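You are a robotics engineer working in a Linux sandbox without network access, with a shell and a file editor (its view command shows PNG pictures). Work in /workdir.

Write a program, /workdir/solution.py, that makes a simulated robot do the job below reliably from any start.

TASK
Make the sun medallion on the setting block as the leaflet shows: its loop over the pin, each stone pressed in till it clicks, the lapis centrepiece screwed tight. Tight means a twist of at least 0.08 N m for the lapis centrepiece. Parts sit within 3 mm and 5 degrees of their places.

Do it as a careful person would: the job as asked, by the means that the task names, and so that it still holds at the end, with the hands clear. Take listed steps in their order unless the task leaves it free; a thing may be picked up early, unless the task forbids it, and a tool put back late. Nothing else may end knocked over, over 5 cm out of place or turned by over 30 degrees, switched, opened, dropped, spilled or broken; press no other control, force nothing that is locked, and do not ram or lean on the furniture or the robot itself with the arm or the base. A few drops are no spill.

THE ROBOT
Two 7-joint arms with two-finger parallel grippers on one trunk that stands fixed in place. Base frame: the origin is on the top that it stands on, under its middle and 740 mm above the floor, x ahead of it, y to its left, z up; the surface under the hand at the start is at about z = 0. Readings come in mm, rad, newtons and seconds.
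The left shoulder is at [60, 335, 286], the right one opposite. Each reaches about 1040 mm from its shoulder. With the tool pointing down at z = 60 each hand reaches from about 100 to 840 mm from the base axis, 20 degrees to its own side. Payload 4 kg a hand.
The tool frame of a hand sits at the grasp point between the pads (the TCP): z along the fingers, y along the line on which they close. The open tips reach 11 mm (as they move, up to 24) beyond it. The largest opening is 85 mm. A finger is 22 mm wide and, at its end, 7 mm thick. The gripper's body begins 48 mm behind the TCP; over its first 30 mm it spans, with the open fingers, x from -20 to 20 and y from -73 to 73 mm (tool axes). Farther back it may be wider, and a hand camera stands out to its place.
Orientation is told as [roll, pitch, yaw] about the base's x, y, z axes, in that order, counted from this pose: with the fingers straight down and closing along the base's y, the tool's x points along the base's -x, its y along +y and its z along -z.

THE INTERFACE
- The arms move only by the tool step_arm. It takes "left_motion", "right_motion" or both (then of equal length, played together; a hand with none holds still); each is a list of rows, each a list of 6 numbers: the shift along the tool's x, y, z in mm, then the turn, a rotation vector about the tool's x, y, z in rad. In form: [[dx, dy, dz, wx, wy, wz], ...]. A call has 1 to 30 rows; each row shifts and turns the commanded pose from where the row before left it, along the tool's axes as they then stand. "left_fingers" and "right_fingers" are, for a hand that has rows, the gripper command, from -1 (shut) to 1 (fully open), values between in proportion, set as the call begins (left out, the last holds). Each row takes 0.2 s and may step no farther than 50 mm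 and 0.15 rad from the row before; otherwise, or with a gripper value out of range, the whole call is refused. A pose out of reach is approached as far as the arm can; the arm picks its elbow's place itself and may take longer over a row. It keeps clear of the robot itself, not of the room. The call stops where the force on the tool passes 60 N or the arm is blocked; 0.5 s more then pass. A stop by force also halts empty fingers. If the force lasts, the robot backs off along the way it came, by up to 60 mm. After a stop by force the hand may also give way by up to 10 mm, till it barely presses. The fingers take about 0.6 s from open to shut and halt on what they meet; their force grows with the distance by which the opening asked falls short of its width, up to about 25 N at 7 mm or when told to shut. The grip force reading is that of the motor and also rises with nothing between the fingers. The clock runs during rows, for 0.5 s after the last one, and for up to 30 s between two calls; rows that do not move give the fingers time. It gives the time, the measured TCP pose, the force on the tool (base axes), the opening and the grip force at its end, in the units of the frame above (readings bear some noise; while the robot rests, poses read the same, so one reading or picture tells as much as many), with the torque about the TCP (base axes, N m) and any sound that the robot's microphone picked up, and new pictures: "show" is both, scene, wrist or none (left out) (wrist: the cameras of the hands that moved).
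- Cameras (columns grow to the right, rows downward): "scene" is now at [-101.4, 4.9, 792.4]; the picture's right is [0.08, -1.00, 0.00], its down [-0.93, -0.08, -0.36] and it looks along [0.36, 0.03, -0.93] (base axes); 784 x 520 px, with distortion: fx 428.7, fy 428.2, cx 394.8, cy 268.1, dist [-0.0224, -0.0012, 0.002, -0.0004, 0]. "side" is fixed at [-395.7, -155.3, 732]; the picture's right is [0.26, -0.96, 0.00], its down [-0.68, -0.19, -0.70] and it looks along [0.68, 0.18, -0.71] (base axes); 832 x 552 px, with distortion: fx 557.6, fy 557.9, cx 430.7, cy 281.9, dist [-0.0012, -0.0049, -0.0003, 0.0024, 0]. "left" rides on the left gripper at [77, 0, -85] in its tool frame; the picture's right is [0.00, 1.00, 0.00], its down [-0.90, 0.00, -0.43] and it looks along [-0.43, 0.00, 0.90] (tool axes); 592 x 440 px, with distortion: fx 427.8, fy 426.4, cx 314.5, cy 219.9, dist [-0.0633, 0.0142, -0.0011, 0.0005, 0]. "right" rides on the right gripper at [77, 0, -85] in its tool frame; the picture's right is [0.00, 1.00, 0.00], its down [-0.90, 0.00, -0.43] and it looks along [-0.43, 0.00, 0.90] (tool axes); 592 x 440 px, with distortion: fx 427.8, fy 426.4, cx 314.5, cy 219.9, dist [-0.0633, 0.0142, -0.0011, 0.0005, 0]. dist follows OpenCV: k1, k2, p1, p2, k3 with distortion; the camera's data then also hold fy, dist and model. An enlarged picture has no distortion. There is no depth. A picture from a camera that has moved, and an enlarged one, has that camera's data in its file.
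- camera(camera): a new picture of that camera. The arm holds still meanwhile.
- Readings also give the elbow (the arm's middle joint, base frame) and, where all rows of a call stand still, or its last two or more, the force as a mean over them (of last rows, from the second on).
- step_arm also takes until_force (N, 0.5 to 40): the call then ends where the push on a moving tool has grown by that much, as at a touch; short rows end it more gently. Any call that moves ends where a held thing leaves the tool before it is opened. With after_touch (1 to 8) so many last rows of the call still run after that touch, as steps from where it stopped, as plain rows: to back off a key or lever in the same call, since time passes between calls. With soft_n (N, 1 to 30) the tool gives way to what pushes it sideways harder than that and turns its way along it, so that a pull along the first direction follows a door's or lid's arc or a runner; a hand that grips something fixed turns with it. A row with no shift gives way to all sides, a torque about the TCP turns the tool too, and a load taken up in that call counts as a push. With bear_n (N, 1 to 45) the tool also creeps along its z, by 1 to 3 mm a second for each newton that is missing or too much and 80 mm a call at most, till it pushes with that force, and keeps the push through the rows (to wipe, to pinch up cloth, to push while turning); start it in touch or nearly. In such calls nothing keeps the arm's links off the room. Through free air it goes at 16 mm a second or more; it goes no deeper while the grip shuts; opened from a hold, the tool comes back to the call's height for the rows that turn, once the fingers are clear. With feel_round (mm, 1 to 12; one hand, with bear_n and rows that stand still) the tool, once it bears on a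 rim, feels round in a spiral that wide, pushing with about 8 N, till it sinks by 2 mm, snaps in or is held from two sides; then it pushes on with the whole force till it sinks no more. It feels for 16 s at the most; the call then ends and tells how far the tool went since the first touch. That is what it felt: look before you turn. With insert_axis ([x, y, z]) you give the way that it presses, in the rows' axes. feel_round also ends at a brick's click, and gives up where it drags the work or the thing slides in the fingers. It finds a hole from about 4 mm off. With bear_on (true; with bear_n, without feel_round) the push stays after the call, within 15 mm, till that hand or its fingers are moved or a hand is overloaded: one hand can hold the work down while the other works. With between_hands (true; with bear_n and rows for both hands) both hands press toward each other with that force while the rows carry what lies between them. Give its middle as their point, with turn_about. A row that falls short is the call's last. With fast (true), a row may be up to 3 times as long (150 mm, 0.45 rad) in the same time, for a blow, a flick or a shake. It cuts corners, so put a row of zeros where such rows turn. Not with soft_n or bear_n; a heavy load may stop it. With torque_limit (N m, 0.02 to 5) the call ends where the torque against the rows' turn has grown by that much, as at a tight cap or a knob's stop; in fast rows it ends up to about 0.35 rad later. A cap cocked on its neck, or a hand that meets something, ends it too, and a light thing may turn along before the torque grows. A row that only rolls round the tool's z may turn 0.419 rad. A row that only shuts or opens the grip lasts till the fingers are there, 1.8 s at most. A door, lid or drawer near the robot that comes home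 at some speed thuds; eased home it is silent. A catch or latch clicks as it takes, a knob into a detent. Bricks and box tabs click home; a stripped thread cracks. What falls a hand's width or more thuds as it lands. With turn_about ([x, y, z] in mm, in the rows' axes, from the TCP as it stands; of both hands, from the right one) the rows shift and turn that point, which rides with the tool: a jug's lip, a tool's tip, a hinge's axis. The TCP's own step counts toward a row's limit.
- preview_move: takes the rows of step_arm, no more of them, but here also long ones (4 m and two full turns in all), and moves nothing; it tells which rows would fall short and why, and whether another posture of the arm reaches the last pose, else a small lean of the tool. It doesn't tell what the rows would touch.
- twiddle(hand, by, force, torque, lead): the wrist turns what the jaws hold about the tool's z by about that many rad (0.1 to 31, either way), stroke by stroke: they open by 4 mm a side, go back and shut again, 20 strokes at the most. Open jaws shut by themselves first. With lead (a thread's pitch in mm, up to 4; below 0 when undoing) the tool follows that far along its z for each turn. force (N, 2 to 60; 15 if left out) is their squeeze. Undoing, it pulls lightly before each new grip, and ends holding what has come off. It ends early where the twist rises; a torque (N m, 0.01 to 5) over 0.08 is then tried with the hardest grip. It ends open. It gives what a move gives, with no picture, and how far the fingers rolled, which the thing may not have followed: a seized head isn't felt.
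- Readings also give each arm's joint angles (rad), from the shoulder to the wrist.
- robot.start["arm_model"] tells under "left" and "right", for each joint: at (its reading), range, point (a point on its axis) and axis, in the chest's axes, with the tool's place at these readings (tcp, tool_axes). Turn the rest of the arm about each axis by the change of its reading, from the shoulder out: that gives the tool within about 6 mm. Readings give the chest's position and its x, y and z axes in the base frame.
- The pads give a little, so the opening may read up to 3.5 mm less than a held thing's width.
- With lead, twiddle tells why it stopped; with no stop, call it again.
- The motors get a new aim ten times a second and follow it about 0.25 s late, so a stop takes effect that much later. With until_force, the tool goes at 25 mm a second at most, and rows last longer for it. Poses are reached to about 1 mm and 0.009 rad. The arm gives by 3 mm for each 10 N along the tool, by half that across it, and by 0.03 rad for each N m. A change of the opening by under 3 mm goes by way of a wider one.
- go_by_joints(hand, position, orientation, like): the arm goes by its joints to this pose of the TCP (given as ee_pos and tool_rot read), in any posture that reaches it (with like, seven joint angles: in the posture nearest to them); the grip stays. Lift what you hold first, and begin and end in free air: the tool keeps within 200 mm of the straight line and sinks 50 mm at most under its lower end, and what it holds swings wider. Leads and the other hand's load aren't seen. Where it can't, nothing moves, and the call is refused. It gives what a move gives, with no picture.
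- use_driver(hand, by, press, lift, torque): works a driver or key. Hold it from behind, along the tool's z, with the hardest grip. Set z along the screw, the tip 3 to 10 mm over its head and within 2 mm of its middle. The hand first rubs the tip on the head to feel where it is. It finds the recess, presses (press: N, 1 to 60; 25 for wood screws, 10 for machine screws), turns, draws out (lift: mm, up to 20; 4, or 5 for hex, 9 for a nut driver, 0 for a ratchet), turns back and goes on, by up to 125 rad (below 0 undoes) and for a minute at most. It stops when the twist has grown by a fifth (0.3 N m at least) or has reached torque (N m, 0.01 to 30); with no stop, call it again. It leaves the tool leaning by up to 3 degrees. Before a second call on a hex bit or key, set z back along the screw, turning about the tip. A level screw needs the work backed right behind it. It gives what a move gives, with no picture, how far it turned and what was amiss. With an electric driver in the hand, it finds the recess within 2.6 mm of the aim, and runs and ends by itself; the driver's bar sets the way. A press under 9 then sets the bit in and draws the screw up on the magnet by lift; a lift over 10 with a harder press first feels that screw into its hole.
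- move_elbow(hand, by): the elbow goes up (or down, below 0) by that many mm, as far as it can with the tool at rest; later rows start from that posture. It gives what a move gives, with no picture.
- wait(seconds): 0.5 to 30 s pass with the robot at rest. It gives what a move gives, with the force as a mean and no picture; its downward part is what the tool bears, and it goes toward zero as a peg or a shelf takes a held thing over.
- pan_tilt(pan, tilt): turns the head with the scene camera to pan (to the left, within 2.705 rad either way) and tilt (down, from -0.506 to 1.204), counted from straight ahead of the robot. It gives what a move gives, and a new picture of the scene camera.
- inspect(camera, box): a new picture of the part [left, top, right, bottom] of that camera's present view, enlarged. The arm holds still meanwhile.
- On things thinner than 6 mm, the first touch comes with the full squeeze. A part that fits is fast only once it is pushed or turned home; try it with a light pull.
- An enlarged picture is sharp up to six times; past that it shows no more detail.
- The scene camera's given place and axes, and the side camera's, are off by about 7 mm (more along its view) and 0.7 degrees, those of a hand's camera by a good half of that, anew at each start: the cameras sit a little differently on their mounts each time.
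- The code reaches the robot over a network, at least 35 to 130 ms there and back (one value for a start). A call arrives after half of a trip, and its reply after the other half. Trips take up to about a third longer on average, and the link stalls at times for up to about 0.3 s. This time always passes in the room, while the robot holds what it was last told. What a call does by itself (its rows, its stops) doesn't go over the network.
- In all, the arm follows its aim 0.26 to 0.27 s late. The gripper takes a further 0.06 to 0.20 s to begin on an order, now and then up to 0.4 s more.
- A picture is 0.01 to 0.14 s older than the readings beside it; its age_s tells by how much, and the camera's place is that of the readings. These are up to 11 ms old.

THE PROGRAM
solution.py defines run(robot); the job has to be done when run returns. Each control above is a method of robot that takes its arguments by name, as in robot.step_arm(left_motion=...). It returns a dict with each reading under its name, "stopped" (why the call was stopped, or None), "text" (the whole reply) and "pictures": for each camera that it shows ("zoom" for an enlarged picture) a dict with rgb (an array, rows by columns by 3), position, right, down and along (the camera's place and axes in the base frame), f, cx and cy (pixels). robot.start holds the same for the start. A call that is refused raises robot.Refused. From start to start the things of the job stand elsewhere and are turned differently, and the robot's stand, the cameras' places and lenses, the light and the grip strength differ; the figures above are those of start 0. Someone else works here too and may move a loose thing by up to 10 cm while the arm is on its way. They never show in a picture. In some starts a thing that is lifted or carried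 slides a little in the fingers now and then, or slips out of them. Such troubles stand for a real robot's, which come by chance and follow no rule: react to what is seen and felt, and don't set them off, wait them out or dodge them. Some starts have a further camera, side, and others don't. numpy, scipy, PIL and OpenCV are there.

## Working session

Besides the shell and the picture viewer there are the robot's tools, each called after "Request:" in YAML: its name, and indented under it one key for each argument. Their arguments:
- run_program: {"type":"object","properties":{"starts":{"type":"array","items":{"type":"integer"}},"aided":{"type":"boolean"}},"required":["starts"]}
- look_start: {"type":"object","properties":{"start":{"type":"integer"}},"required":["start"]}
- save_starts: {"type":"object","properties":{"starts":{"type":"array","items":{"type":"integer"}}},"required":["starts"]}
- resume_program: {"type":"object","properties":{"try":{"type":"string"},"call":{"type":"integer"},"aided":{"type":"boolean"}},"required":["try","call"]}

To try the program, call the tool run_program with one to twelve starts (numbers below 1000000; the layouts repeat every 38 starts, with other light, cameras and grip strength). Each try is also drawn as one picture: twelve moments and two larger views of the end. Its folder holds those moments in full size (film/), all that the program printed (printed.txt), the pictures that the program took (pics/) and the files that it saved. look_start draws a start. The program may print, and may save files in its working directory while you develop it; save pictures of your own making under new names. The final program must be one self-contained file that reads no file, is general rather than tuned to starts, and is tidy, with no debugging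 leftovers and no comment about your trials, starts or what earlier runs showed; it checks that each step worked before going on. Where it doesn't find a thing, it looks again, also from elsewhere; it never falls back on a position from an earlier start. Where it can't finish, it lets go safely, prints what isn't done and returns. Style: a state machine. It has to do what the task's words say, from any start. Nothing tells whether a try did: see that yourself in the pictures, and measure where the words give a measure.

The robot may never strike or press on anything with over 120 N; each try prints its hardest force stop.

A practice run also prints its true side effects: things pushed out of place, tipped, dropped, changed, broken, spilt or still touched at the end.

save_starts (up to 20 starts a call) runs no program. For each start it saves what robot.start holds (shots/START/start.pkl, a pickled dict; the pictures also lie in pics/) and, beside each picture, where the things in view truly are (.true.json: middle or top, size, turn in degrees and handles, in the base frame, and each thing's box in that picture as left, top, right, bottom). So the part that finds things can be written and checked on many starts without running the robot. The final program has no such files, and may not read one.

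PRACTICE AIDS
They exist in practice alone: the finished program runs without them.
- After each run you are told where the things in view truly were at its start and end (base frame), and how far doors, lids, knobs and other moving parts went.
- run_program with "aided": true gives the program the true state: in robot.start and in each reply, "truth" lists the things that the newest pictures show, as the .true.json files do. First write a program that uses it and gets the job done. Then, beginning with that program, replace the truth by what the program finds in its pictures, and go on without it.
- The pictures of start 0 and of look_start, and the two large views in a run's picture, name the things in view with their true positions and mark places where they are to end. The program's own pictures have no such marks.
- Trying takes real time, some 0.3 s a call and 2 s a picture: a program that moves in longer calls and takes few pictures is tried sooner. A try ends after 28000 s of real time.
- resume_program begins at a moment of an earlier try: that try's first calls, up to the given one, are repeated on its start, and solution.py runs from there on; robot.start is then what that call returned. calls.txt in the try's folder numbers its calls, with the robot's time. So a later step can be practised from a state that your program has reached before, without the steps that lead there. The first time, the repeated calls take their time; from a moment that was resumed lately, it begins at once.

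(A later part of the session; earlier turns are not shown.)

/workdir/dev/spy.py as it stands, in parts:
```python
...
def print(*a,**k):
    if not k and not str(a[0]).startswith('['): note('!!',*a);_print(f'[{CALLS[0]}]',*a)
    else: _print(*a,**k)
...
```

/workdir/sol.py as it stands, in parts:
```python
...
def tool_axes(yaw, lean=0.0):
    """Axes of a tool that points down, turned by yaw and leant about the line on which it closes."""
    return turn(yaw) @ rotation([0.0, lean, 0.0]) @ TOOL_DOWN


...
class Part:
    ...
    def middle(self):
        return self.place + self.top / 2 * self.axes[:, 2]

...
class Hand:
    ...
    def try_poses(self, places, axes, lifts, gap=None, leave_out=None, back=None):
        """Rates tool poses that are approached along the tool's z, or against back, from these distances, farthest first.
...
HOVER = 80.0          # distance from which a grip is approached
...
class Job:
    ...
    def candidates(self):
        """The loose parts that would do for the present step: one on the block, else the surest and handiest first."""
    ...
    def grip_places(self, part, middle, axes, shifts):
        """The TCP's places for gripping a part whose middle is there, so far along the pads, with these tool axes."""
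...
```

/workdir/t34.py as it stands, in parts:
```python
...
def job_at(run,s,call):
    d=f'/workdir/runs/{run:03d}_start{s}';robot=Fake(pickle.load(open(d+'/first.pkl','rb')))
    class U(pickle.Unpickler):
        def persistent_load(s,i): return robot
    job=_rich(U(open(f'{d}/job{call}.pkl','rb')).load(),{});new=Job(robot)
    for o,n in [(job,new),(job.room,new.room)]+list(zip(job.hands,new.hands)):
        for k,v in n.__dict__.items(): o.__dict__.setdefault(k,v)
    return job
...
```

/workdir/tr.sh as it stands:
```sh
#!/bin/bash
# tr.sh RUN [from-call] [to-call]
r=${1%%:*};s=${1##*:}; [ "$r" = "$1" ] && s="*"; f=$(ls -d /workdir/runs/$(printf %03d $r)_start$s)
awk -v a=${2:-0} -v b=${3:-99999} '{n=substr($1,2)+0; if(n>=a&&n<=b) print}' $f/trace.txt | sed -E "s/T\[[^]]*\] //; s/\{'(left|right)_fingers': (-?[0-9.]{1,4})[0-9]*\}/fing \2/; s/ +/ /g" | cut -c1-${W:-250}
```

```bash
cd /workdir && sed -n 480,981p dev/p6_job.py
```

```text
                part.doubt = max(part.doubt, 4.0)
                self.look_round(hand, part.middle, 130)
                if not self.confirm(part, part.doubt < 2 if flat else part.sightings > sightings):
                    return self.find
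            axes, grip = grip.axes, grip if grip.blind else self.choose_grip(part, float(looks))
            if grip and grip.hand is hand and np.allclose(grip.axes, axes) and level_distance(part.middle, before) < 20:
                self.part, self.grip = part, grip
                return self.grasp
        raise Trouble(f"the {part.kind} gives no steady aim")

    def examine(self, part):
        """Measures a part from close by; tells whether it is there."""
        if part.kind == "plate":
            place, axes, fit = fit_plate(self.hand.look(), part.place, part.axes, part.propped)
            if fit > 0.4:
                part.place, part.axes = place, axes
            return fit > 0.4
        view = self.hand.look(part.middle, part.radius + 16)
        if part.propped:
            axis, kind = part.axes[:, 2], part.kind
            middle, fit = fit_gem(view, kind, part.middle, (4.0, 4.0), axis=axis)
        else:
            self.room.hide_in(view)
            middle, axis, fit, kind = pose_gem([view], part.kind, part.middle, True)
            earlier, part.views = part.views, [view]
            if earlier and level_distance(middle, part.middle) < part.radius:
                # From its crown or its base, a gem that has tipped looks much like one that stands; several views tell.
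                joint, joint_axis, _, _ = pose_gem(earlier + [view], part.kind, (middle + part.middle) / 2, True)
                joint, joint_fit = fit_gem(view, part.kind, joint, (2.0, 2.0), axis=joint_axis)
                if joint_fit > 0.6 * fit:
                    middle, axis, part.views = joint, joint_axis, [earlier[-1], view]
        if fit < GEM_FIT - 0.1 * part.propped:
            return False
        if kind != part.kind and axis[2] > 0.97:
            self.room.loose.append(Part(kind, at_height(middle, 0.0), 4.0))
            self.room.loose[-1].examined = True
            return False
        part.lay(middle, axis)
        part.examined = True
        self.room.drop_doubles()
        return True

    def grasp(self):
        """Goes down to the part, looks once more from just above it, grips it and lifts it."""
        hand, part, grip = self.hand, self.part, self.grip
        self.failed.append(grip)
        above = (max(part.top, part.width) + 4) * grip.back
        hand.go(grip.place + above, gap=grip.gap, rest=2)
        middle, axis, tipped = part.middle, part.axes[:, 2], part.tipped
        if not (grip.blind or self.examine(part)):
            self.forget(part)
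            raise Trouble(f"the {part.kind} isn't where it was")
        if part.axes[:, 2] @ axis < 0.96 or part.tipped != tipped:
            self.failed.pop()
            hand.go(grip.place + HOVER * grip.back)
            return self.approach
        place, part.views = grip.place + part.middle - middle, []
        if level_distance(place, grip.place) > 1.5:
            hand.go(place + above)
        if hand.lower(place, 4.0) and hand.place[2] > place[2] + 2:
            raise Trouble(f"the fingers met something on the way to the {part.kind}")
        hand.set_gap(0.0)
        self.room.loose.remove(part)
        askew = part.kind != "plate" and (part.tipped or part.propped)   # only on the table is its pose sure
        if not (hand.holding if askew else abs(hand.gap - part.width + 0.5) < 2.5):
            self.miss(part.middle, fell=part.propped)
            hand.set_gap(grip.gap)
            raise Trouble(f"the fingers didn't close on the {part.kind}")
        self.failed.pop()
        self.hold(part, part.place, part.axes)
        self.check_hold()
        away = np.zeros(3)
        if part.kind == "plate":
            away = 10 * radial(np.arctan2(*(part.place - self.room.block)[1::-1]))
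            hand.go(place + 24 * grip.back, step=8.0)
        hand.go(place + HOVER * grip.back + away, step=14.0)
        self.check_hold()
        if part.kind == "plate":
            return self.lay_plate
        return self.put_down if askew or abs(grip.axes[2, 0]) > 0.05 else self.carry_gem

    def hold(self, part, place, axes):
        """Notes that the hand holds a part which now has this pose."""
        hand = self.hand
        part.place, part.axes = hand.axes.T @ (place - hand.place), hand.axes.T @ axes
        self.held, hand.load = part, placed(part.balls(), part.place[None], part.axes[None])[0]

    def held_pose(self):
        return self.hand.place + self.hand.axes @ self.held.place, self.hand.axes @ self.held.axes

    def check_hold(self):
        if not self.hand.holding:
            raise Trouble(f"the {self.held.kind} left the fingers")
        self.last_held_at = self.held_pose()[0]

    def release(self):
        """Notes that the held part stays where it is; gives it, with its pose in the base frame."""
        part = self.held
        part.place, part.axes = self.held_pose()
        self.held, self.hand.load = None, np.zeros((0, 4))
        return part

    def let_go(self, spare):
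        """Opens the fingers a little and gives the part."""
        part = self.release()
        self.hand.set_gap(part.width + spare)
        return part

    @staticmethod
    def righting_leans(part):
        """The tool's leans for setting a held part down, the best first."""
        x, y, z = part.axes[:, 2]
        needed = 0.0 if abs(y) > 0.7 else wrap(np.arctan2(x, -z) - 1) + 1
        leans = np.clip(needed, *MOST_LEAN) * np.array([1.0, 0.85, 0.74, 0.63] if part.tipped else [1.0])
        # A gem that would topple back from there is laid on its side instead, where it stays.
        topples = (needed - leans > np.arctan(2 * part.radius / part.top) - 0.13) & (needed - leans < np.pi / 2)
        return list(dict.fromkeys([*np.where(topples, needed - np.pi / 2, leans), 0.0]))

    def free_spots(self, part):
        """Free spots of the bench round the block, well away from its edges, and how many hands can grip at each."""
        room, yaws, reach = self.room, YAWS[::4], part.radius + (8 if part.kind == "plate" else 30)
        spots = at_height(room.block, 5.0) + grid((400, 400), 36.0, turn(room.block_turn).T[:2])
        balls = np.c_[spots, np.full(len(spots), reach)][:, None]
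        free = (room.clearance(balls) > 0) & (ball_gap(balls, self.fixed_balls()) > 20)
        spots = spots[free & (room.on_bench_axes(spots)[0] > BENCH_FRONT + 130) & (level_distance(spots, room.block) > 120)
                      & ((room.leaflet.foot - spots) @ room.leaflet.back > 90)]
        places, axes = np.tile(spots + 25 * UP, (len(yaws), 1)), np.array([tool_axes(yaw) for yaw in yaws for _ in spots])
        clear = [hand.try_poses(places, axes, [HOVER, 0], part.width + 11)[1] for hand in self.hands]
        hands = ((np.reshape(clear, (2, len(yaws), -1)) > 5).sum(1) > 2).sum(0)
        return spots[hands > 0] - 5 * UP, hands[hands > 0]

    def put_down(self):
        """Sets the held part on a free spot of the table near the block, as nearly upright as the tool can lean."""
        hand, part, room = self.hand, self.held, self.room
        spots, hands = self.free_spots(part)
        headings = np.arctan2(*(hand.arm.shoulder - spots).T[1::-1])
        for lean in self.righting_leans(part) if len(spots) else []:
            # A tool that leans far has to point away from the shoulder, or the elbow swings out.
            turns = 0.2 * np.arange(-3, 4) if lean > 0.65 else YAWS[::2]
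            axes = np.array([tool_axes(heading + angle, lean) for angle in turns for heading in headings])
            places = np.tile(spots, (len(turns), 1)) + part.depth(axes[0] @ part.axes[:, 2]) * UP - axes @ part.middle
            joints, clear = hand.try_poses(places, axes, [HOVER, 0], part.width + 11, None, UP)
            good = (clear > 3) & (swing(joints) < 0.6)
            if good.any():
                break
        else:
            raise Hopeless(f"there is no free spot for the {part.kind}")
        handy = 2 * hands - level_distance(spots, room.block) / 120
        worth = np.minimum(clear, 20) / 10 - hand.effort(joints) + np.tile(handy, len(turns))
        best = np.argmax(np.where(good, worth, -np.inf))
        hand.travel(places[best] + HOVER * UP, axes[best], joints[best], 0.0 if lean else HOVER)
        hand.go(places[best] + 12 * UP)
        self.check_hold()
        hand.lower(places[best] - 8 * UP, 3.0)
        self.let_go(11)
        part.tipped, part.propped = part.axes[2, 2] < 0.8, False
        part.place, part.axes, part.doubt = at_height(part.middle, 0.0), np.eye(3), 20.0 if part.tipped else 6.0
        room.loose.append(part)
        hand.go(hand.aim + HOVER * UP)
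        return self.mend

    # ------------------------------------------------------------------------ the leaflet's steps

    def step_done(self):
        self.steps.pop(0)
        return self.next_step()

    def next_step(self):
        """Forgets what went wrong in the last step."""
        self.setbacks, self.trips, self.failed = 0, 0, []
        for hand in self.hands:
            hand.refused, hand.in_the_way = [], []
        if self.steps:
            self.plan_searches()
        return self.mend

    def measure_held_plate(self):
        self.check_hold()
        place, axes, fit = fit_plate(self.hand.look(), *self.held_pose(), True, (6.0, 3.0, 1.5, 0.8, 0.6))
        if fit < 0.4:
            raise Trouble("the plate in the hand isn't seen clearly")
        self.hold(self.held, place, axes)

    def plate_grip(self, height):
        """The tool's pose that brings the held plate this high over its place on the block."""
        axes = turn(self.room.block_turn) @ self.held.axes.T
        return self.room.block + height * UP - axes @ self.held.place, axes

    def lay_plate(self):
        """Lowers the plate onto the block with its loop over the pin."""
        hand, room = self.hand, self.room
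        place, axes = self.plate_grip(28)
        joints, clear = hand.try_poses(place, axes, [0])
        if clear[0] < 0:
            raise Trouble("the plate can't be brought over the block in this grip")
        hand.travel(place, axes, joints[0], 28)
        hand.settle()
        for _ in range(4):
            self.measure_held_plate()
            hand.go(*self.plate_grip(12), step=5.0, rest=1)
            self.check_hold()
            hand.lower(self.plate_grip(-5)[0], 4.0)
            self.measure_held_plate()
            place, axes = self.held_pose()
            if place[2] < BLOCK_TOP + 1.5 and axes[2, 2] > np.cos(0.04):
                break
            hand.go(hand.aim + 14 * UP, step=5.0, rest=2)
        else:
            raise Trouble("the plate doesn't go down over the pins")
        room.plate = self.let_go(11)
        hand.go(hand.aim + 40 * UP, step=10.0, rest=1)
        return self.check_plate

    def check_plate(self):
        """Looks whether the plate lies flat in its place."""
        room = self.room
        room.plate.place = at_height(room.plate.place, BLOCK_TOP)
        room.plate.axes = turn(np.arctan2(room.plate.axes[1, 0], room.plate.axes[0, 0]))
        if not self.measure_medallion(self.hand.look()):
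            room.plate = None
            self.miss(room.block, fell=True)
            raise Trouble("the plate doesn't lie in its place")
        return self.step_done()

    def measure_medallion(self, view):
        """Measures the plate on the block, where it has a little play; tells whether it is in its place."""
        room = self.room
        place, axes, fit = fit_plate(view, room.plate.place, room.plate.axes, False, (2.5, 1.2, 0.7))
        twist = wrap(np.arctan2(axes[1, 0], axes[0, 0]) - room.block_turn)
        if fit < 0.35 or level_distance(place, room.block) > 2.8 or abs(twist) > np.radians(4.5):
            return False
        room.plate.place, room.plate.axes = place, axes
        return True

    def seat_axes(self, seat):
        """Upright tool axes for working at a seat: the fingers close toward the plate's middle, clear of its neighbours."""
        bearing = np.arctan2(*(seat - self.room.plate.place)[1::-1])
        return np.array([tool_axes(bearing + side + nudge) for side in (-np.pi / 2, np.pi / 2) for nudge in (0, -0.13, 0.13)])

    def ways_to_set(self, hand, foot):
        """The tool's poses for setting the present gem, whose foot is there in the tool frame.

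        Gives the places over the goal, the axes, the postures there and the clearances.
        """
        lapis = self.kind == "lapis"
        goal = self.target()[0] + lapis * (THREAD_START - HUB_TOP) * UP
        axes = np.array([tool_axes(yaw) for yaw in YAWS]) if lapis else self.seat_axes(goal)
        places, lift = goal - axes @ foot, BLOCK_TOP + STUD_TOP + 14 - goal[2]
        return places + lift * UP, axes, *hand.try_poses(places, axes, [lift, 0], 34 if lapis else 22, self.room.plate)

    def carry_gem(self):
        """Brings the held gem over its place, with the fingers turned clear of what is already there."""
        hand, lapis = self.hand, self.held.kind == "lapis"
        places, axes, joints, clear = self.ways_to_set(hand, self.held.place)
        if clear.max() <= LEAST_ROOM:
            return self.put_down
        # For the lapis the wrist's roll must have room for the strokes.
        worth = -np.abs(joints[:, 6] + hand.arm.side) if lapis else np.minimum(clear, 5) - hand.effort(joints) / 2
        best = np.argmax(np.where(clear > LEAST_ROOM, worth, -np.inf))
        hand.travel(places[best], axes[best], joints[best], 30.0)
        self.check_hold()
        return self.start_thread if lapis else self.press_stone

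    def misfit(self, height=None):
        """Looks at the held gem and its place in one picture; gives the level shift that brings it there.

        A height tells how far over the block its foot is known to stand.
        """
        hand, gem = self.hand, self.held
        self.check_hold()
        view = hand.look()
        if not self.measure_medallion(view):
            self.in_doubt = True
            raise Trouble("the plate isn't seen in its place")
        view.clear[:] = 255
        foot = self.held_pose()[0] if height is None else at_height(self.held_pose()[0], BLOCK_TOP + height)
        middle, _ = fit_gem(view, gem.kind, foot + gem.top / 2 * UP, (6.0, 0.8), hand.axes.T[:2])
        self.hold(gem, middle - gem.top / 2 * UP, np.eye(3))
        return at_height(self.target()[0] - middle, 0.0)

    def foot_height(self):
        return self.held_pose()[0][2] - BLOCK_TOP

    def over_target(self, height):
        """The TCP's place that brings the held gem's foot this high over the block, above its place."""
        return at_height(self.target()[0], BLOCK_TOP + height) - self.hand.aim_axes @ self.held.place

    def press_stone(self):
        """Lines the stone up with its cup and presses it in till it clicks."""
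        hand = self.hand
        hand.go(self.over_target(SEAT_RIM + 5), step=8.0, rest=2)
        aim = hand.place + self.misfit()
        hand.heard("snap")
        for _ in range(4):
            if level_distance(aim, hand.aim) > 0.7:
                hand.go(at_height(aim, self.over_target(SEAT_RIM + 3)[2]), rest=1)
            hand.lower(at_height(aim, self.over_target(SEAT_FLOOR - 6)[2]), 6.0)
            self.check_hold()
            in_cup = self.foot_height() < SEAT_RIM - 2
            if in_cup and "snap" not in hand.sounds:
                hand.lower(hand.aim - 9 * UP, 14.0)
            if in_cup or "snap" in hand.sounds:
                break
            aim = aim + self.misfit(SEAT_RIM)
            hand.go(hand.aim + 5 * UP)
        else:
            raise Trouble(f"the {self.kind} doesn't go into its cup")
        stone = self.let_go(6)
        hand.go(hand.aim + 32 * UP, step=11.0)
        return self.set_in(stone) if hand.heard("snap") else partial(self.press_home, stone, False)

    def press_home(self, stone, seen_upright):
        """Presses a stone that lies in its cup till it clicks. One that doesn't is looked at, and taken out if askew."""
        stone.place, stone.axes = self.target()[0], np.eye(3)
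        for force in (12.0, 22.0):
            proud = self.press_on(stone, force)
            if self.hand.heard("snap"):
                return self.set_in(stone)
        if seen_upright and proud < 0.5:
            print(f"The {stone.kind} sits fully down, but its click wasn't heard.")
            return self.set_in(stone)
        if seen_upright:
            stone.propped = True
            self.room.loose.append(stone)
        else:
            self.miss(stone.middle, fell=True)
        raise Trouble(f"the {stone.kind} gives no click")

    def set_in(self, gem):
        gem.place, gem.axes, gem.step = self.target()[0], np.eye(3), self.steps[0]
        self.room.fitted.append(gem)
        return self.step_done() if gem.kind != "lapis" else self.tighten

    def press_on(self, gem, force):
        """Presses on a gem of the medallion with the shut fingertips; gives how far it stood above its place."""
        axes = self.seat_axes(gem.place)
        place = gem.place + (gem.top + tip_reach(0)) * UP
        for hand in (self.hand, self.hand.other):
            joints, clear = hand.try_poses(np.tile(place, (len(axes), 1)), axes, [20, 0], 0.0, gem)
            if clear.max() > LEAST_ROOM:
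                break
        else:
            raise Trouble(f"no hand can press on the {gem.kind}")
        best = np.argmax(np.minimum(clear, 5) - hand.effort(joints) / 2)
        self.hand = hand
        hand.set_gap(0.0)
        hand.travel(place + 20 * UP, axes[best], joints[best], 20.0)
        hand.lower(place - 8 * UP, 3.0)
        proud = hand.place[2] - place[2]
        if force and "snap" not in hand.sounds:
            hand.lower(hand.aim - 16 * UP, force)
        hand.go(place + 30 * UP, step=11.0)
        return proud

    def mend(self):
        """Presses on the stones, from the last one outward, while one that was heard to come loose hasn't clicked."""
        stones = [gem for gem in self.room.fitted if gem.kind != "lapis"]
        self.popped += sum(hand.heard("pop") for hand in self.hands)
        for stone in sorted(stones, key=lambda stone: level_distance(stone.place, stones[-1].place)):
            if self.popped > 0 and self.room.plate is not None:
                self.press_on(stone, 18.0)
                self.popped -= self.hand.heard("snap")
        self.in_doubt, self.popped = self.in_doubt or self.popped > 0, 0
        return self.find if self.steps and not self.in_doubt else self.inspect

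    def start_thread(self):
        """Sets the lapis on the stud and gives it a first turn."""
        hand = self.hand
        hand.go(self.over_target(STUD_TOP + 5), step=8.0, rest=2)
        aim = hand.place + self.misfit()
        for _ in range(5):
            hand.go(at_height(aim, self.over_target(STUD_TOP + 3)[2]), rest=1)
            hand.lower(at_height(aim, self.over_target(HUB_TOP)[2]), 4.0)
            shift = self.misfit()
            if np.linalg.norm(shift) < 0.9:
                break
            aim = aim + shift
            hand.go(hand.aim + 4 * UP)
        else:
            raise Trouble("the lapis doesn't go onto the stud")
        hand.go(hand.aim - 0.7 * UP)
        next_state = self.set_in(self.release())
        self.twiddle(2 * np.pi, 1.0)
        return next_state

    def twiddle(self, by, lead):
        """Turns the lapis stroke by stroke; tells whether it came to take the torque."""
        hand = self.hand
        hand.read(self.robot.twiddle(hand=hand.name, by=by, force=20.0, torque=TIGHT_TORQUE, lead=lead))
        hand.aim, hand.aim_axes = hand.place, hand.axes
        return bool(hand.stopped) and "torque asked" in hand.stopped

    def turning_place(self):
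        """The TCP's place for turning the lapis, with the fingertips above the stones."""
        return at_height(self.room.plate.place, BLOCK_TOP + SEAT_FLOOR + 16.5 + tip_reach(28))

    def tighten(self):
        """Screws the lapis down till it takes the torque, and feels that it is down."""
        hand = self.hand
        for _ in range(3):
            hand.move(self.turning_place(), rest=2)
            if self.twiddle(20.0, 0.2):
                hand.go(hand.aim + 45 * UP, step=11.0)
                if self.press_on(self.room.fitted[-1], 0.0) > 2.0:
                    raise Trouble("the lapis sticks before it is down")
                return self.step_done()
        raise Trouble("the lapis doesn't come tight")

    def unscrew(self):
        """Takes the lapis off the stud, so that it can be set anew."""
        hand, lapis = self.hand, self.room.fitted[-1]
        hand.set_gap(lapis.width + 10)
        place, axes = self.turning_place() + 2 * UP, np.array([tool_axes(yaw) for yaw in YAWS])
        joints, clear = hand.try_poses(np.tile(place, (len(axes), 1)), axes, [40, 0], None, lapis)
        best = np.argmax(np.where(clear > LEAST_ROOM, -np.abs(joints[:, 6] + hand.arm.side), -np.inf))
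        hand.travel(place + 40 * UP, axes[best], joints[best], 40.0)
        if not hand.lower(place, 4.0):
            self.twiddle(-24.0, -1.0)
            hand.set_gap(0.0)
        self.room.fitted.pop()
        self.hold(lapis, hand.place - (self.turning_place() - lapis.place), np.eye(3))
        self.last_held_at = self.room.block
        hand.move(hand.aim + 30 * UP, until_force=3.0)
        return self.recover

    def inspect(self):
        """Looks the medallion over; a part that isn't in its place is done again."""
        room = self.room
        self.hand.set_gap(FULL_GAP)
        plate_seen, missing = False, room.fitted
        for stand in self.stands():
            view = self.look_from(room.block, *stand) if missing or not plate_seen else None
            if view is not None:
                plate_seen |= self.measure_medallion(view)
                missing = [gem for gem in missing if kind_at(view, gem.place + (gem.top - 3) * UP, 4.0) != gem.kind]
        self.in_doubt = False
        if plate_seen:
            self.steps[:0] = [gem.step for gem in missing]
            room.fitted = [gem for gem in room.fitted if gem not in missing]
        elif self.steps:
            self.steps.insert(0, ("plate", None))
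            room.plate = None
        else:
            raise Hopeless("the medallion isn't seen in its place")
        if missing or not plate_seen:
            self.miss(room.block, fell=True)
            raise Trouble(f"the {self.kind} has left its place")
        if self.steps:
            return self.find
        print("The medallion is finished.")
        return None

    def withdraw(self):
        try:
            for hand in self.hands:
                hand.park()
        except self.mishaps as trouble:
            print(f"An arm stays over the table: {trouble}")

    # ------------------------------------------------------------------------ when things go wrong

    def rise(self):
        """Draws the hand back to where it is clear of everything on the table."""
        hand = self.hand
        if hand.place[2] < 110:
            steep = hand.aim_axes[2, 2] < -0.8
            back = -hand.aim_axes[:, 2] if self.held is None and hand.place[2] < 70 and steep else UP
            hand.move(hand.aim + back * min(HOVER, (115 - hand.place[2]) / back[2]), step=10.0)

    def recover(self):
        """Gets the hand clear, empty, and takes the present step up again."""
        hand = self.hand
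        if not all(hand.calibrated for hand in self.hands):
            return self.survey if self.room.block_turn is None else self.calibrate
        if self.steps and self.kind == "lapis" and any(gem.kind == "lapis" for gem in self.room.fitted):
            self.rise()
            return self.unscrew
        self.in_doubt |= self.room.plate is not None and self.setbacks % 4 == 0
        if self.held is not None:
            hand.set_gap(0.0)
            if not hand.holding:
                self.miss(self.last_held_at, self.release().middle, fell=True)
                hand.read(self.robot.wait(seconds=2.0))
        self.rise()
        return self.mend if self.held is None else self.put_down

    def give_up(self):
        """Sets down what is held, gets the hands clear and tells what isn't done."""
        try:
            self.rise()
            if self.held is not None and self.hand.holding:
                self.put_down()
        except (Hopeless, *self.mishaps):
            if self.held is not None:
                self.hand.move(at_height(self.hand.aim, 15.0), step=6.0, until_force=3.0)
                self.let_go(11)
            self.rise()
        print("Not done: " + (", ".join(kind for kind, _ in self.steps) or "the last check"))


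def run(robot):
    Job(robot).work()
```

```bash
cd /workdir && cat t34.py t61.py t62.py t63.py lg.py mk.py; ls runs | tail -30; ls runs/044_start114 runs/044_start114/film | head -60
```

```text
import mk,pickle,sys,glob
import sol
from sol import *
from t11 import Fake
np.set_printoptions(precision=2,suppress=True,linewidth=200)
def _rich(o,memo):
    if isinstance(o,dict) and '__class' in o:
        if id(o) not in memo:
            x=memo[id(o)]=object.__new__(getattr(sol,o['__class']));x.__dict__.update({k:_rich(v,memo) for k,v in o.items() if k!='__class'});x.views=[]
        return memo[id(o)]
    if isinstance(o,list): return [_rich(v,memo) for v in o]
    return o
def job_at(run,s,call):
    d=f'/workdir/runs/{run:03d}_start{s}';robot=Fake(pickle.load(open(d+'/first.pkl','rb')))
    class U(pickle.Unpickler):
        def persistent_load(s,i): return robot
    job=_rich(U(open(f'{d}/job{call}.pkl','rb')).load(),{});new=Job(robot)
    for o,n in [(job,new),(job.room,new.room)]+list(zip(job.hands,new.hands)):
        for k,v in n.__dict__.items(): o.__dict__.setdefault(k,v)
    return job
if __name__=='__main__':
    job=job_at(24,0,84)
    for p in job.room.loose: print(p.kind,p.place,p.doubt,p.sightings)
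    job.steps.pop(0)
    p=[p for p in job.room.loose if p.kind=='howlite' and p.place[0]<0]
    for p in p:
        print(job.choose_grip(p))
from t34 import *
job=job_at(41,97,87);room=job.room
part=job.candidates()[0];part.place=np.array([95.,12,0]);print(room.block,part.place)
for roll in(0,0.2,0.35,0.5):
  for spare in (6,3):
    ways=[(y,l,s,r) for y in np.arange(48)*np.pi/24 for l in np.arange(-8,9)*0.1 for s in(-9,-5,0,5,9) for r in {roll,-roll}]
    axes=np.array([tool_axes(y,l)@rotation([r,0,0]) for y,l,s,r in ways]);sh=np.array(ways)[:,2]
    places=job.grip_places(part,part.middle,axes,sh)+12*abs(roll)*UP
    # hand only
    shape=hand_balls(16+spare);best=np.full(len(ways),500.)
    for lift in(0,25,50,80):
        B=placed(shape,places-lift*axes[:,:,2],axes)
        best=np.minimum(best,np.minimum(room.clearance(B,part),ball_gap(B,MAST_BALLS)-4))
    o=np.argsort(-best)[:3];print(roll,spare,[(np.round(ways[i],2),round(best[i],1)) for i in o])
from t34 import *
job=job_at(41,97,87);room=job.room
part=job.candidates()[0];part.place=np.array([95.,12,0])
for hand in job.hands:
  for S in (6,8,9):
    ways=[(y,l,s) for y in np.arange(48)*np.pi/24 for l in np.arange(-8,10)*0.1 for s in(-S,S)]
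    axes=np.array([tool_axes(y,l) for y,l,s in ways]);sh=np.array(ways)[:,2]
    places=job.grip_places(part,part.middle,axes,sh);back=-axes[:,:,2]
    q,c=hand.try_poses(places,axes,[80,50,25,0],22,part,back)
    sight = np.minimum(*[hand.sight(part, places + lift * back, axes) for lift in (HOVER, 20)])
    high = places[:, 2] + 24 * axes[:, 2, 2] + sh * axes[:, 2, 0] - part.middle[2]
    o=np.argsort(-c)[:6];print(hand.name,S,[(list(np.round(ways[i],2).tolist()),float(round(c[i],1)),float(round(sight[i],1)),float(round(high[i],1))) for i in o])
    o=np.argsort(-np.minimum(c,sight))[:3];print('   seen',[(list(np.round(ways[i],2).tolist()),float(round(c[i],1)),float(round(sight[i],1))) for i in o])
from t17 import *
rng=np.random.default_rng(5)
for s in [[21,0],[35,17]][int(sys.argv[1])]:
    job=setup(s);room=job.room
    pl=room.loose.pop();pl.place=room.block;room.plate=pl;room.loose=[]
    for kind in('howlite','lapis'):
        job.steps=[(kind,67.5)];p=Part(kind,None,4.)
        P=np.c_[rng.uniform(-200,480,6000),rng.uniform(-420,420,6000),np.full(6000,p.radius)]
        B=np.c_[P,np.full(len(P),p.radius)][:,None]
        room.loose=[];c=np.minimum(room.clearance(B),ball_gap(B,job.fixed_balls()))
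        ok=(c>1)&room.on_bench(P)&((room.leaflet.foot-P)@room.leaflet.back>15)
        near=ok&(c<30);out=[];n=26;bl=0;t0=time.time()
        for q in P[near][:n]:
            p.place=at_height(q,0);room.loose=[p];g=job.choose_grip(p)
            if g is None: out.append(f'{q[:2].round()}'+('B' if level_distance(q,room.block)<110 else 'M' if np.hypot(*q[:2])<110 else 'A' if abs(abs(q[1])-335)<110 and abs(q[0]-60)<110 else 'L'))
            else: bl+=g.blind
        print(s,kind,'near share %.2f'%(near.sum()/ok.sum()),'blind',bl,'none',len(out),'of',n,*out,'%.0fs'%(time.time()-t0),flush=True)
import pickle,cv2,sys,glob,numpy as np
from mont import mont
def load(r):
    r,s=(str(r)+':*').split(':')[:2];f=glob.glob(f'/workdir/runs/{int(r):03d}_start{s}/log.pkl')[0];L=pickle.load(open(f,'rb'))
    for l in L:
        if l['picture']['rgb'].ndim<3: l['picture']['rgb']=cv2.imdecode(l['picture']['rgb'],1)
    return L
if __name__=='__main__':
    L=load(sys.argv[1]);idx=[int(a) for a in sys.argv[3:]] or range(len(L))
    mont([cv2.putText(L[i]['picture']['rgb'][:,:,::-1].copy(),f"{i} {L[i]['tag']} z{L[i]['place'][2]:.0f}",(5,18),0,0.6,(0,0,255),2) for i in idx],'v/a.png',int(sys.argv[2]),1700)
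import glob,sys
def source(): return ''.join(open(f).read() for f in sorted(glob.glob('/workdir/dev/p[0-9]_*.py')))
open('/workdir/sol.py','w').write(source())
if __name__=='__main__':
    a=sys.argv[1]
    if a=='final': s=source().rstrip()+'\n'
    elif a=='dev': s=source()+open('/workdir/dev/hook.py').read()+open('/workdir/dev/spy.py').read()+'\nrun=harness(run)\n'
    elif a[0]=='x': s=source()+open('/workdir/dev/hook.py').read()+open('/workdir/dev/spy.py').read()+open(f'/workdir/dev/{a}.py').read()+'\nrun=harness(run)\n'
    else: s=source()+open('/workdir/dev/hook.py').read()+open(f'/workdir/dev/{a}.py').read()+'\nrun=harness(run)\n'
    if a[0] in 'dx' and len(sys.argv)>2: s=s.replace('RESUME=None',f'RESUME=({sys.argv[2]!r},{sys.argv[3]},{(sys.argv[4:] or ["find"])[0]!r})')
    compile(s,'solution.py','exec');open('/workdir/solution.py','w').write(s)
040_start4
040_start59
040_start8
041_start105
041_start110
041_start111
041_start76
041_start80
041_start82
041_start84
041_start88
041_start92
041_start93
041_start96
041_start97
042_start76
042_start97
043_start97
044_start114
044_start117
044_start118
044_start120
044_start122
044_start126
044_start131
044_start134
044_start135
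044_start139
044_start143
044_start149
runs/044_start114:
calls.txt
film
film.png
first.pkl
job102.pkl
job104.pkl
job106.pkl
job110.pkl
job114.pkl
job135.pkl
job149.pkl
job164.pkl
job181.pkl
job189.pkl
job198.pkl
job200.pkl
job203.pkl
job205.pkl
job208.pkl
job210.pkl
job216.pkl
job222.pkl
job226.pkl
job232.pkl
job239.pkl
job241.pkl
job243.pkl
job245.pkl
job247.pkl
job252.pkl
job258.pkl
job261.pkl
job266.pkl
job279.pkl
job281.pkl
job284.pkl
job288.pkl
job292.pkl
job295.pkl
job297.pkl
job301.pkl
job303.pkl
job306.pkl
job310.pkl
job314.pkl
job319.pkl
job32.pkl
job323.pkl
job325.pkl
job327.pkl
job330.pkl
job335.pkl
job337.pkl
job342.pkl
job344.pkl
job347.pkl
job353.pkl
job358.pkl
job363.pkl
```

View /workdir/runs/044_start114/film.png

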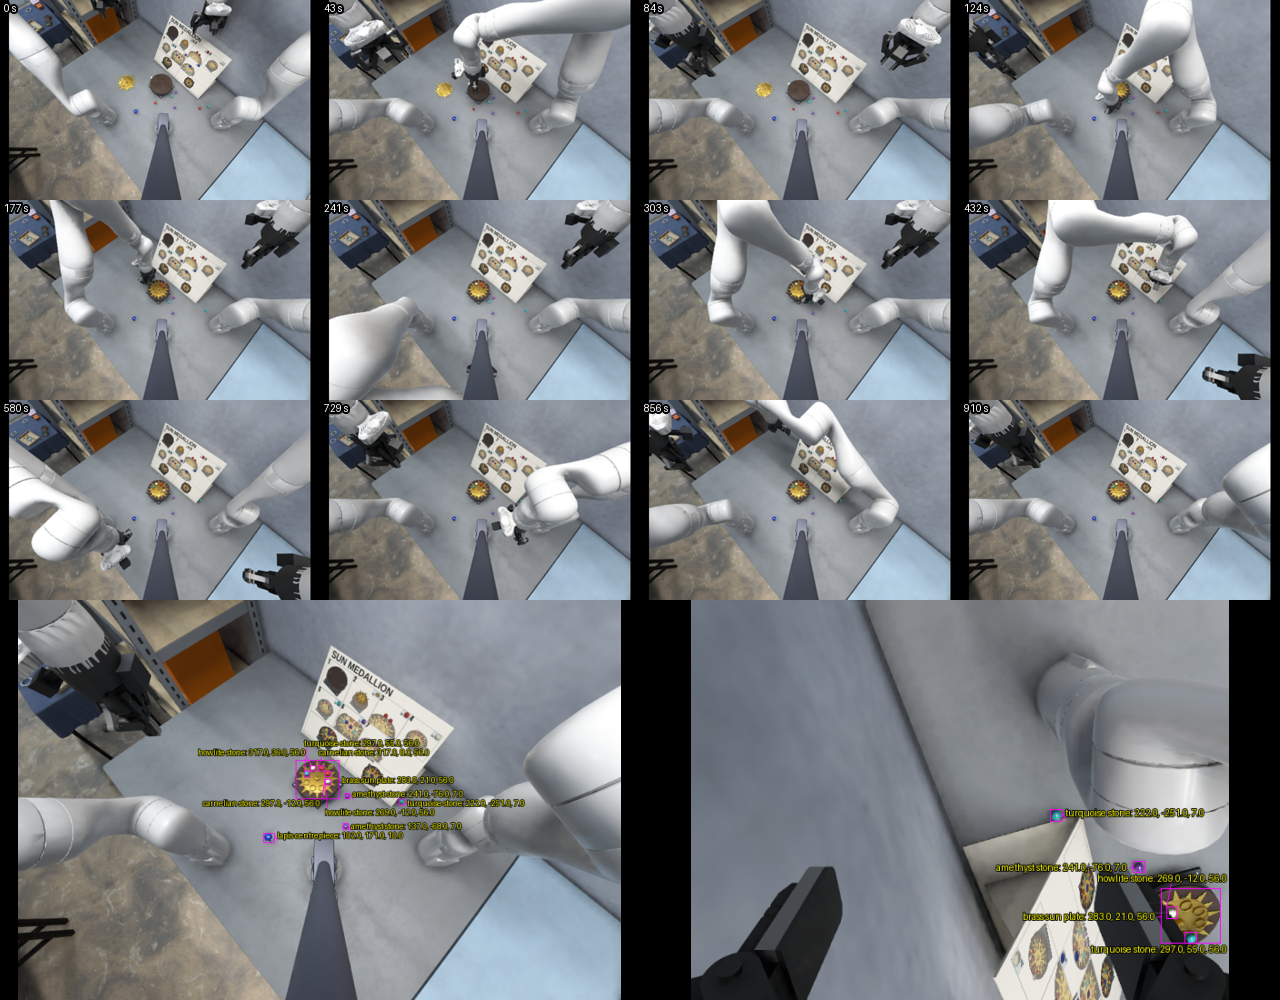

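```bash
cd /workdir && cat > t64.py <<'E'
from t34 import *
job=job_at(44,114,200);room=job.room
part=job.candidates()[0];part.place=np.array([222.6,-251.1,0]);L=room.leaflet
print(room.block,part.place,L.foot,L.back,L.side,(part.place-L.foot)@L.back,(part.place-L.foot)@L.side)
print([ (p.kind,p.place) for p in room.loose])
for hand in job.hands:
  for S in (8,):
    ways=[(y,l,s) for y in np.arange(48)*np.pi/24 for l in np.arange(-8,14)*0.1 for s in(-S,0,S)]
    axes=np.array([tool_axes(y,l) for y,l,s in ways]);sh=np.array(ways)[:,2]
    places=job.grip_places(part,part.middle,axes,sh);back=-axes[:,:,2]
    q,c=hand.try_poses(places,axes,[80,50,25,0],22,part,back)
    sight = np.minimum(*[hand.sight(part, places + lift * back, axes) for lift in (HOVER, 20)])
    high = places[:, 2] + 24 * axes[:, 2, 2] + sh * axes[:, 2, 0] - part.middle[2]
    o=np.argsort(-c)[:6];print(hand.name,S,[(list(np.round(ways[i],2).tolist()),float(round(c[i],1)),float(round(sight[i],1)),float(round(high[i],1))) for i in o])
E
python3 t64.py; cat runs/044_start114/printed.txt | tail -20; grep -n "leaflet" shots/0/pics/*scene*.true.json | head -3; sed -n '/class Leaflet/,/^def find_plate/p' dev/p2_vision.py dev/p3_fit.py | head -90
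```

```text
[282.89  21.51  46.  ] [ 222.6 -251.1    0. ] [346.58 -62.2    0.  ] [ 0.71 -0.7   0.  ] [0.7  0.71 0.  ] 43.8967731833551 -221.65022621601634
[('amethyst', array([241.46, -76.28,   0.  ])), ('amethyst', array([137.78, -67.8 ,   0.  ])), ('lapis', array([100.85, 173.85,   0.  ])), ('turquoise', array([ 222.6, -251.1,    0. ]))]
left 8 [([4.06, 0.2, 8.0], -5.2, -12.6, -0.6), ([1.18, -0.3, -8.0], -6.9, 16.9, -0.4), ([4.32, 0.3, 8.0], -6.9, -6.9, -0.4), ([1.05, -0.2, -8.0], -7.3, 16.3, -0.6), ([4.19, 0.2, 8.0], -7.3, -12.2, -0.6), ([3.93, 0.2, 8.0], -9.5, -12.8, -0.6)]
right 8 [([5.24, -0.8, -8.0], -24.4, -4.0, 7.6), ([2.09, 0.8, 8.0], -24.4, -0.7, 7.6), ([5.11, -0.8, -8.0], -27.4, -7.5, 7.6), ([1.96, 0.8, 8.0], -27.4, -2.8, 7.6), ([2.09, 0.8, 0.0], -27.9, -1.4, 1.8), ([5.24, -0.8, 0.0], -27.9, -4.8, 1.8)]
[179] Setback: the left arm was stopped: stopped (left hand): the held thing left the tool; the commanded pose is now the measured one
[198] Setback: there is no room to grip the turquoise
[203] Setback: there is no room to grip the turquoise
[284] Setback: there is no room to grip the turquoise
[295] Setback: there is no room to grip the turquoise
[394] Stopping: no turquoise was found
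[394] Not done: turquoise, amethyst, amethyst, lapis
[394] calls 394 pics 110 sim 903.7 real 779 cpu 140
1:{"time_s": 0.0, "things": [{"name": "brass sun plate", "centre": [306.0, 257.0, 10.0], "size": [138.0, 139.0, 20.0], "yaw": -35.0, "tilt": 0, "foot_top_z": [0.0, 20.0], "box": [255, 186, 321, 244]}, {"name": "carnelian stone", "centre": [164.0, 55.0, 7.0], "size": [16.0, 16.0, 15.0], "yaw": 174.0, "tilt": 0, "foot_top_z": [0.0, 15.0], "box": [372, 281, 380, 290]}, {"name": "carnelian stone", "centre": [139.0, -226.0, 7.0], "size": [16.0, 16.0, 15.0], "yaw": 55.0, "tilt": 0, "foot_top_z": [0.0, 15.0], "box": [515, 306, 525, 315]}, {"name": "howlite stone", "centre": [-111.0, -10.0, 7.0], "size": [16.0, 16.0, 15.0], "yaw": -24.0, "tilt": 0, "foot_top_z": [0.0, 15.0]}, {"name": "howlite stone", "centre": [345.0, 89.0, 7.0], "size": [16.0, 16.0, 15.0], "yaw": 174.0, "tilt": 0, "foot_top_z": [0.0, 15.0], "box": [365, 198, 372, 207]}, {"name": "turquoise stone", "centre": [154.0, -279.0, 7.0], "size": [16.0, 16.0, 15.0], "yaw": -158.0, "tilt": 0, "foot_top_z": [0.0, 15.0], "box": [543, 301, 552, 310]}, {"name": "turquoise stone", "centre": [214.0, -47.0, 7.0], "size": [16.0, 16.0, 15.0], "yaw": -6.0, "tilt": 0, "foot_top_z": [0.0, 15.0], "box": [426, 262, 434, 271]}, {"name": "amethyst stone", "centre": [137.0, -68.0, 7.0], "size": [16.0, 16.0, 15.0], "yaw": 160.0, "tilt": 0, "foot_top_z": [0.0, 15.0], "box": [434, 299, 443, 309]}, {"name": "amethyst stone", "centre": [241.0, -76.0, 7.0], "size": [16.0, 16.0, 15.0], "yaw": 67.0, "tilt": 0, "foot_top_z": [0.0, 15.0], "box": [441, 250, 449, 260]}, {"name": "lapis centrepiece", "centre": [102.0, 171.0, 10.0], "size": [28.0, 28.0, 20.0], "yaw": -88.0, "tilt": 0, "foot_top_z": [0.0, 20.0], "box": [304, 303, 320, 318]}, {"name":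 "leaflet", "centre": [419.0, -133.0, 133.0], "size": [420.0, 193.0, 265.0], "yaw": -134.0, "tilt": 0, "foot_top_z": [0.0, 265.0], "box": [379, 8, 631, 279]}]}
class Leaflet:
    """The standing card, by the middle of its foot and the level direction in which it leans away."""

    def __init__(self, foot, facing):
        self.foot, self.facing = at_height(foot, 0.0), facing
        self.back, self.side = radial(facing), radial(facing + np.pi / 2)

    def corners(self, margin=0.0):
        top = self.back * LEAFLET_RUN + UP * (LEAFLET_TOP + margin)
        return np.array([self.foot + s * (LEAFLET_HALF + margin) * self.side + p
                         for s in (-1, 1) for p in (-margin * self.back, top, LEAFLET_DEPTH * self.back)])


def find_leaflet(view, block):
    """Fits the bright face of the card that stands behind the block; None if nothing like it is in view."""
    red, blue, bright = tint(cv2.GaussianBlur(view.rgb, (0, 0), 1.0), view.grey)
    paper = np.clip(bright / 0.25, 0, 1) * (np.hypot(red, blue) < 0.17)
    slope = np.hypot(LEAFLET_RUN, LEAFLET_TOP)

    def paper_share(poses, inset):
        """How much paper shows on a line this far inside the card's border. A pose is (back, aside, facing)."""
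        across, up = np.linspace(-1, 1, 24) * (LEAFLET_HALF - inset), np.linspace(inset, slope - inset, 10)
        spots = np.array([(a, up[0]) for a in across] + [(a, u) for a in across[[0, -1]] for u in up])
        back, side = radial(poses[:, 2])[:, None], radial(poses[:, 2] + np.pi / 2)[:, None]
        pixels = view.project(at_height(block, 0.0) + back * poses[:, None, :1] + side * (poses[:, None, 1:2] + spots[:, :1])
                              + (back * LEAFLET_RUN + UP * LEAFLET_TOP) * spots[:, 1:] / slope)
        seen = view.sees(pixels)
        return (sample(paper, pixels) * seen).sum(1) / (seen.sum(1) + 6)

    best = np.array([130.0, 0.0, 0.0])
    for spans, step, insets in (((70, 210, 400), 17.0, [19]), ((20, 20, 30), 5.0, [5, 11]), ((6, 6, 6), 1.9, [2, 4])):
        poses = best + grid(spans, step, np.diag([1.0, 1.0, 1 / 300]))
        values = np.mean([paper_share(poses, inset) - paper_share(poses, -inset) for inset in insets], 0)
        best = poses[values.argmax()]
    back, aside, facing = best
    return Leaflet(block + turn(facing) @ [back - LEAFLET_LIP, aside, 0.0], facing) if values.max() > 0.3 else None


def find_block(view, middle, half):
    """The middle of the block's brown top, or None."""
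    step = 3.0
    colours, seen, places = view.from_above(middle, half, BLOCK_TOP, step)
    red, blue, bright = tint(colours, table_grey(colours, seen))
    brown = (red - blue > 0.16) & (red - blue < 0.75) & (red > 0.07) & (bright < -0.2) & seen
    score = share(brown, 0, BLOCK_RADIUS - 3, step) - share(brown, BLOCK_RADIUS + 5, BLOCK_RADIUS + 25, step)
    best = np.unravel_index(score.argmax(), score.shape)
    return places[best] if score[best] > 0.5 else None


def plate_shape(x, y):
    """Whether points in the plate's own axes (x toward the loop) lie on it."""
    r, bearing = np.hypot(x, y), np.arctan2(y, x)
    ray = np.round(bearing / (np.pi / 8)).astype(int)
    along, across = r * np.cos(bearing - ray * np.pi / 8), np.abs(r * np.sin(bearing - ray * np.pi / 8))
    tip = np.where(ray % 2, SHORT_RAY[0], LONG_RAY[0])
    on_ray = (ray != 0) & (along < tip) & (across < 0.5 + 5.2 * (tip - along) / (tip - 47))
    loop = np.hypot(x - LOOP_AT, y)
    on_loop = (loop > LOOP_INNER) & ((loop < LOOP_OUTER) | ((np.abs(y) < 2.7) & (x > 0) & (x < LOOP_AT)))
    return (r < PLATE_RADIUS) | on_ray | on_loop


def brass_mask(colours, grey):
    """Where the colours are those of brass, and where they are those of glare."""
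    red, blue, bright = tint(colours, grey)
    glare = (colours.min(-1) > 235) | ((colours[..., 1] > 235) & (blue < -0.12)) | (bright > 0.36)
    return has_hue(red, blue, BRASS_HUE, 0.33), glare


def find_plate(view, middle, half):
```

View /workdir/runs/044_start126/film.png

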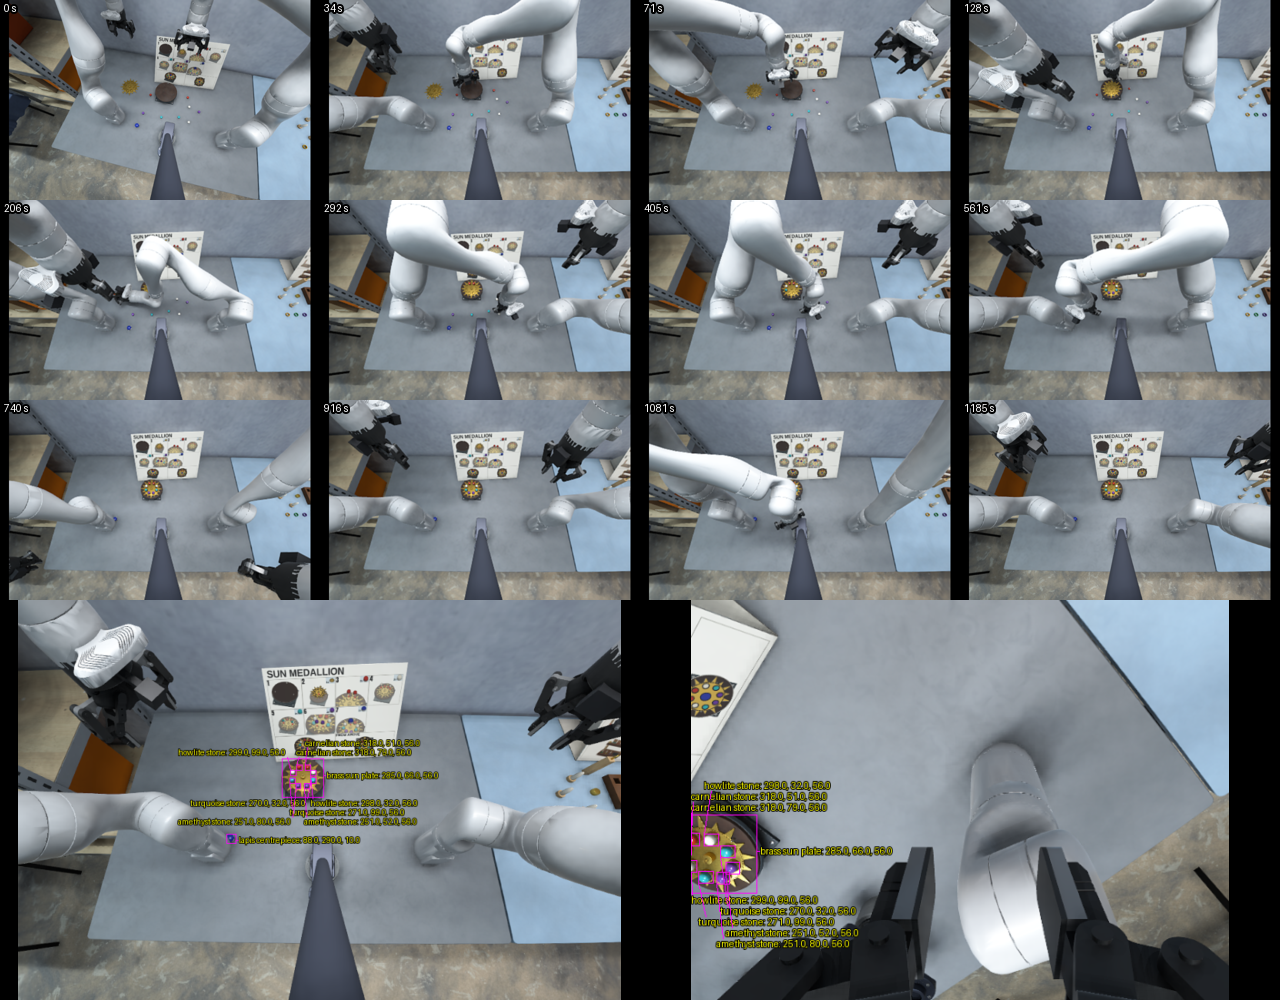

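```bash
cd /workdir && W=170 ./tr.sh 44:126 268 300 | grep -v "step_\|pic " | head -50; cat runs/044_start126/printed.txt; ls runs/044_start126/film
```

```text
[269] == approach ('lapis', None)
[269] > choose_grip right [ 31.71 194.25 26.44] [ 0. 0. -30.] gap 39.0
[271] go_by l t537.0 p[185.3, 297.9, 439.8] r[0.002, 0.004, 2.59] F[-0.4, 1.0, 0.2] g21.6/0.0 q7 0.197 
[272] go_by r t541.0 p[66.6, 134.0, 136.6] r[0.002, 0.0, -0.588] F[0.4, -0.6, 0.6] g39.5/0.3 q7 0.988 
[273] go_by r t542.3 p[31.7, 193.9, 105.6] r[-0.004, -0.002, -0.525] F[-0.3, -0.7, -1.1] g39.5/0.0 q7 0.967 
[274] > find_gems ((lapis [ 36.08 195.37 0. ]))
[274] > choose_grip right [ 36.08 195.37 26.44] [ 0. 0. -30.] gap 39.0
[274] == grasp ('lapis', None)
[276] > pose_gem ([ 34.7 195.95 10. ] [0. 0. 1.] 0.987 lapis)
[279] !! Setback: the lapis left the fingers
[279] == recover ('lapis', None)
[282] == peer_at ('lapis', None) [ 25.41 185.1 0. ]
[283] go_by r t558.7 p[13.0, 192.8, 158.7] r[0.0, 0.0, -0.526] F[0.0, -0.8, 0.1] g0.0/21.6 q7 0.927 
[284] > find_gems ()
[284] == peer_at ('lapis', None) [ 65.39 165.05 0. ]
[285] go_by r t559.9 p[53.8, 172.2, 158.8] r[-0.001, 0.002, -0.526] F[0.1, 0.3, -0.3] g0.0/21.0 q7 1.014 
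[286] > find_gems ((None [ 91.56 280.19 0. ]))
[286] == peer_at ('lapis', None) [105.36 145. 0. ]
[287] go_by r t561.3 p[93.0, 152.1, 158.6] r[-0.001, 0.002, -0.526] F[-0.2, 0.3, 0.4] g0.0/21.2 q7 1.093 
[288] > find_gems ((None [ 95.07 281.73 0. ]))
[288] == peer_at ('lapis', None) [-54.51 245.2 0. ]
[289] go_by r t574.9 p[53.4, 172.4, 158.5] r[-0.002, 0.0, -0.447] F[-0.3, -0.1, 0.8] g0.0/21.0 q7 1.075 
[290] go_by r t576.6 p[-69.2, 245.7, 158.3] r[0.003, -0.003, -0.002] F[0.0, 0.0, 0.4] g0.0/20.7 q7 1.365 
[291] > find_gems ()
[291] == approach ('lapis', None)
[291] > choose_grip right [ 98.43 268.29 27.38] [ 0. -20.05 120. ] gap 36.0
[293] go_by r t593.0 p[12.9, 192.2, 158.6] r[-0.002, 0.002, -0.084] F[0.5, 0.6, 0.8] g36.0/0.0 q7 1.347 
[294] go_by r t594.0 p[53.4, 171.9, 157.8] r[-0.003, 0.002, -0.152] F[0.7, -0.7, 0.7] g36.0/0.0 q7 1.358 
[295] go_by r t596.1 p[147.0, 183.9, 132.5] r[0.152, 0.316, -0.602] F[0.1, -0.4, 0.5] g36.0/0.0 q7 1.388 
[296] go_by r t607.4 p[111.8, 244.6, 102.6] r[0.0, -0.347, 2.098] F[0.1, 0.2, 0.3] g36.0/0.1 q7 -2.264 
[297] > find_gems ()
[298] > pose_gem ([ 92.87 282.3 10. ] [0. 0. 1.] 0.208 howlite)
[298] == peer_at ('lapis', None) [ 85.52 265.02 0. ]
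[299] go_by r t610.0 p[126.9, 193.6, 136.7] r[0.0, -0.449, 2.093] F[0.6, -0.3, 0.1] g36.0/0.0 q7 -2.082 
[300] > find_gems ()
[300] == peer_at ('lapis', None) [ 65.52 265.05 0. ]
[59] Setback: the right arm was stopped: stopped (right hand): the held thing left the tool; the commanded pose is now the measured one
[134] Setback: the howlite left the fingers
[145] Setback: the howlite isn't where it was
[155] Setback: the left hand didn't get there: stopped in row 6 (left hand): the held thing left the tool; the commanded pose is now the measured one
[211] Setback: the left arm was stopped: stopped (left hand): the held thing left the tool; the commanded pose is now the measured one
[279] Setback: the lapis left the fingers
[508] Stopping: no lapis was found
[508] Not done: lapis
[508] calls 508 pics 138 sim 1180.5 real 904 cpu 188
00_0s.png
01_34s.png
02_71s.png
03_128s.png
04_206s.png
05_292s.png
06_405s.png
07_561s.png
08_740s.png
09_916s.png
10_1081s.png
11_1185s.png
```

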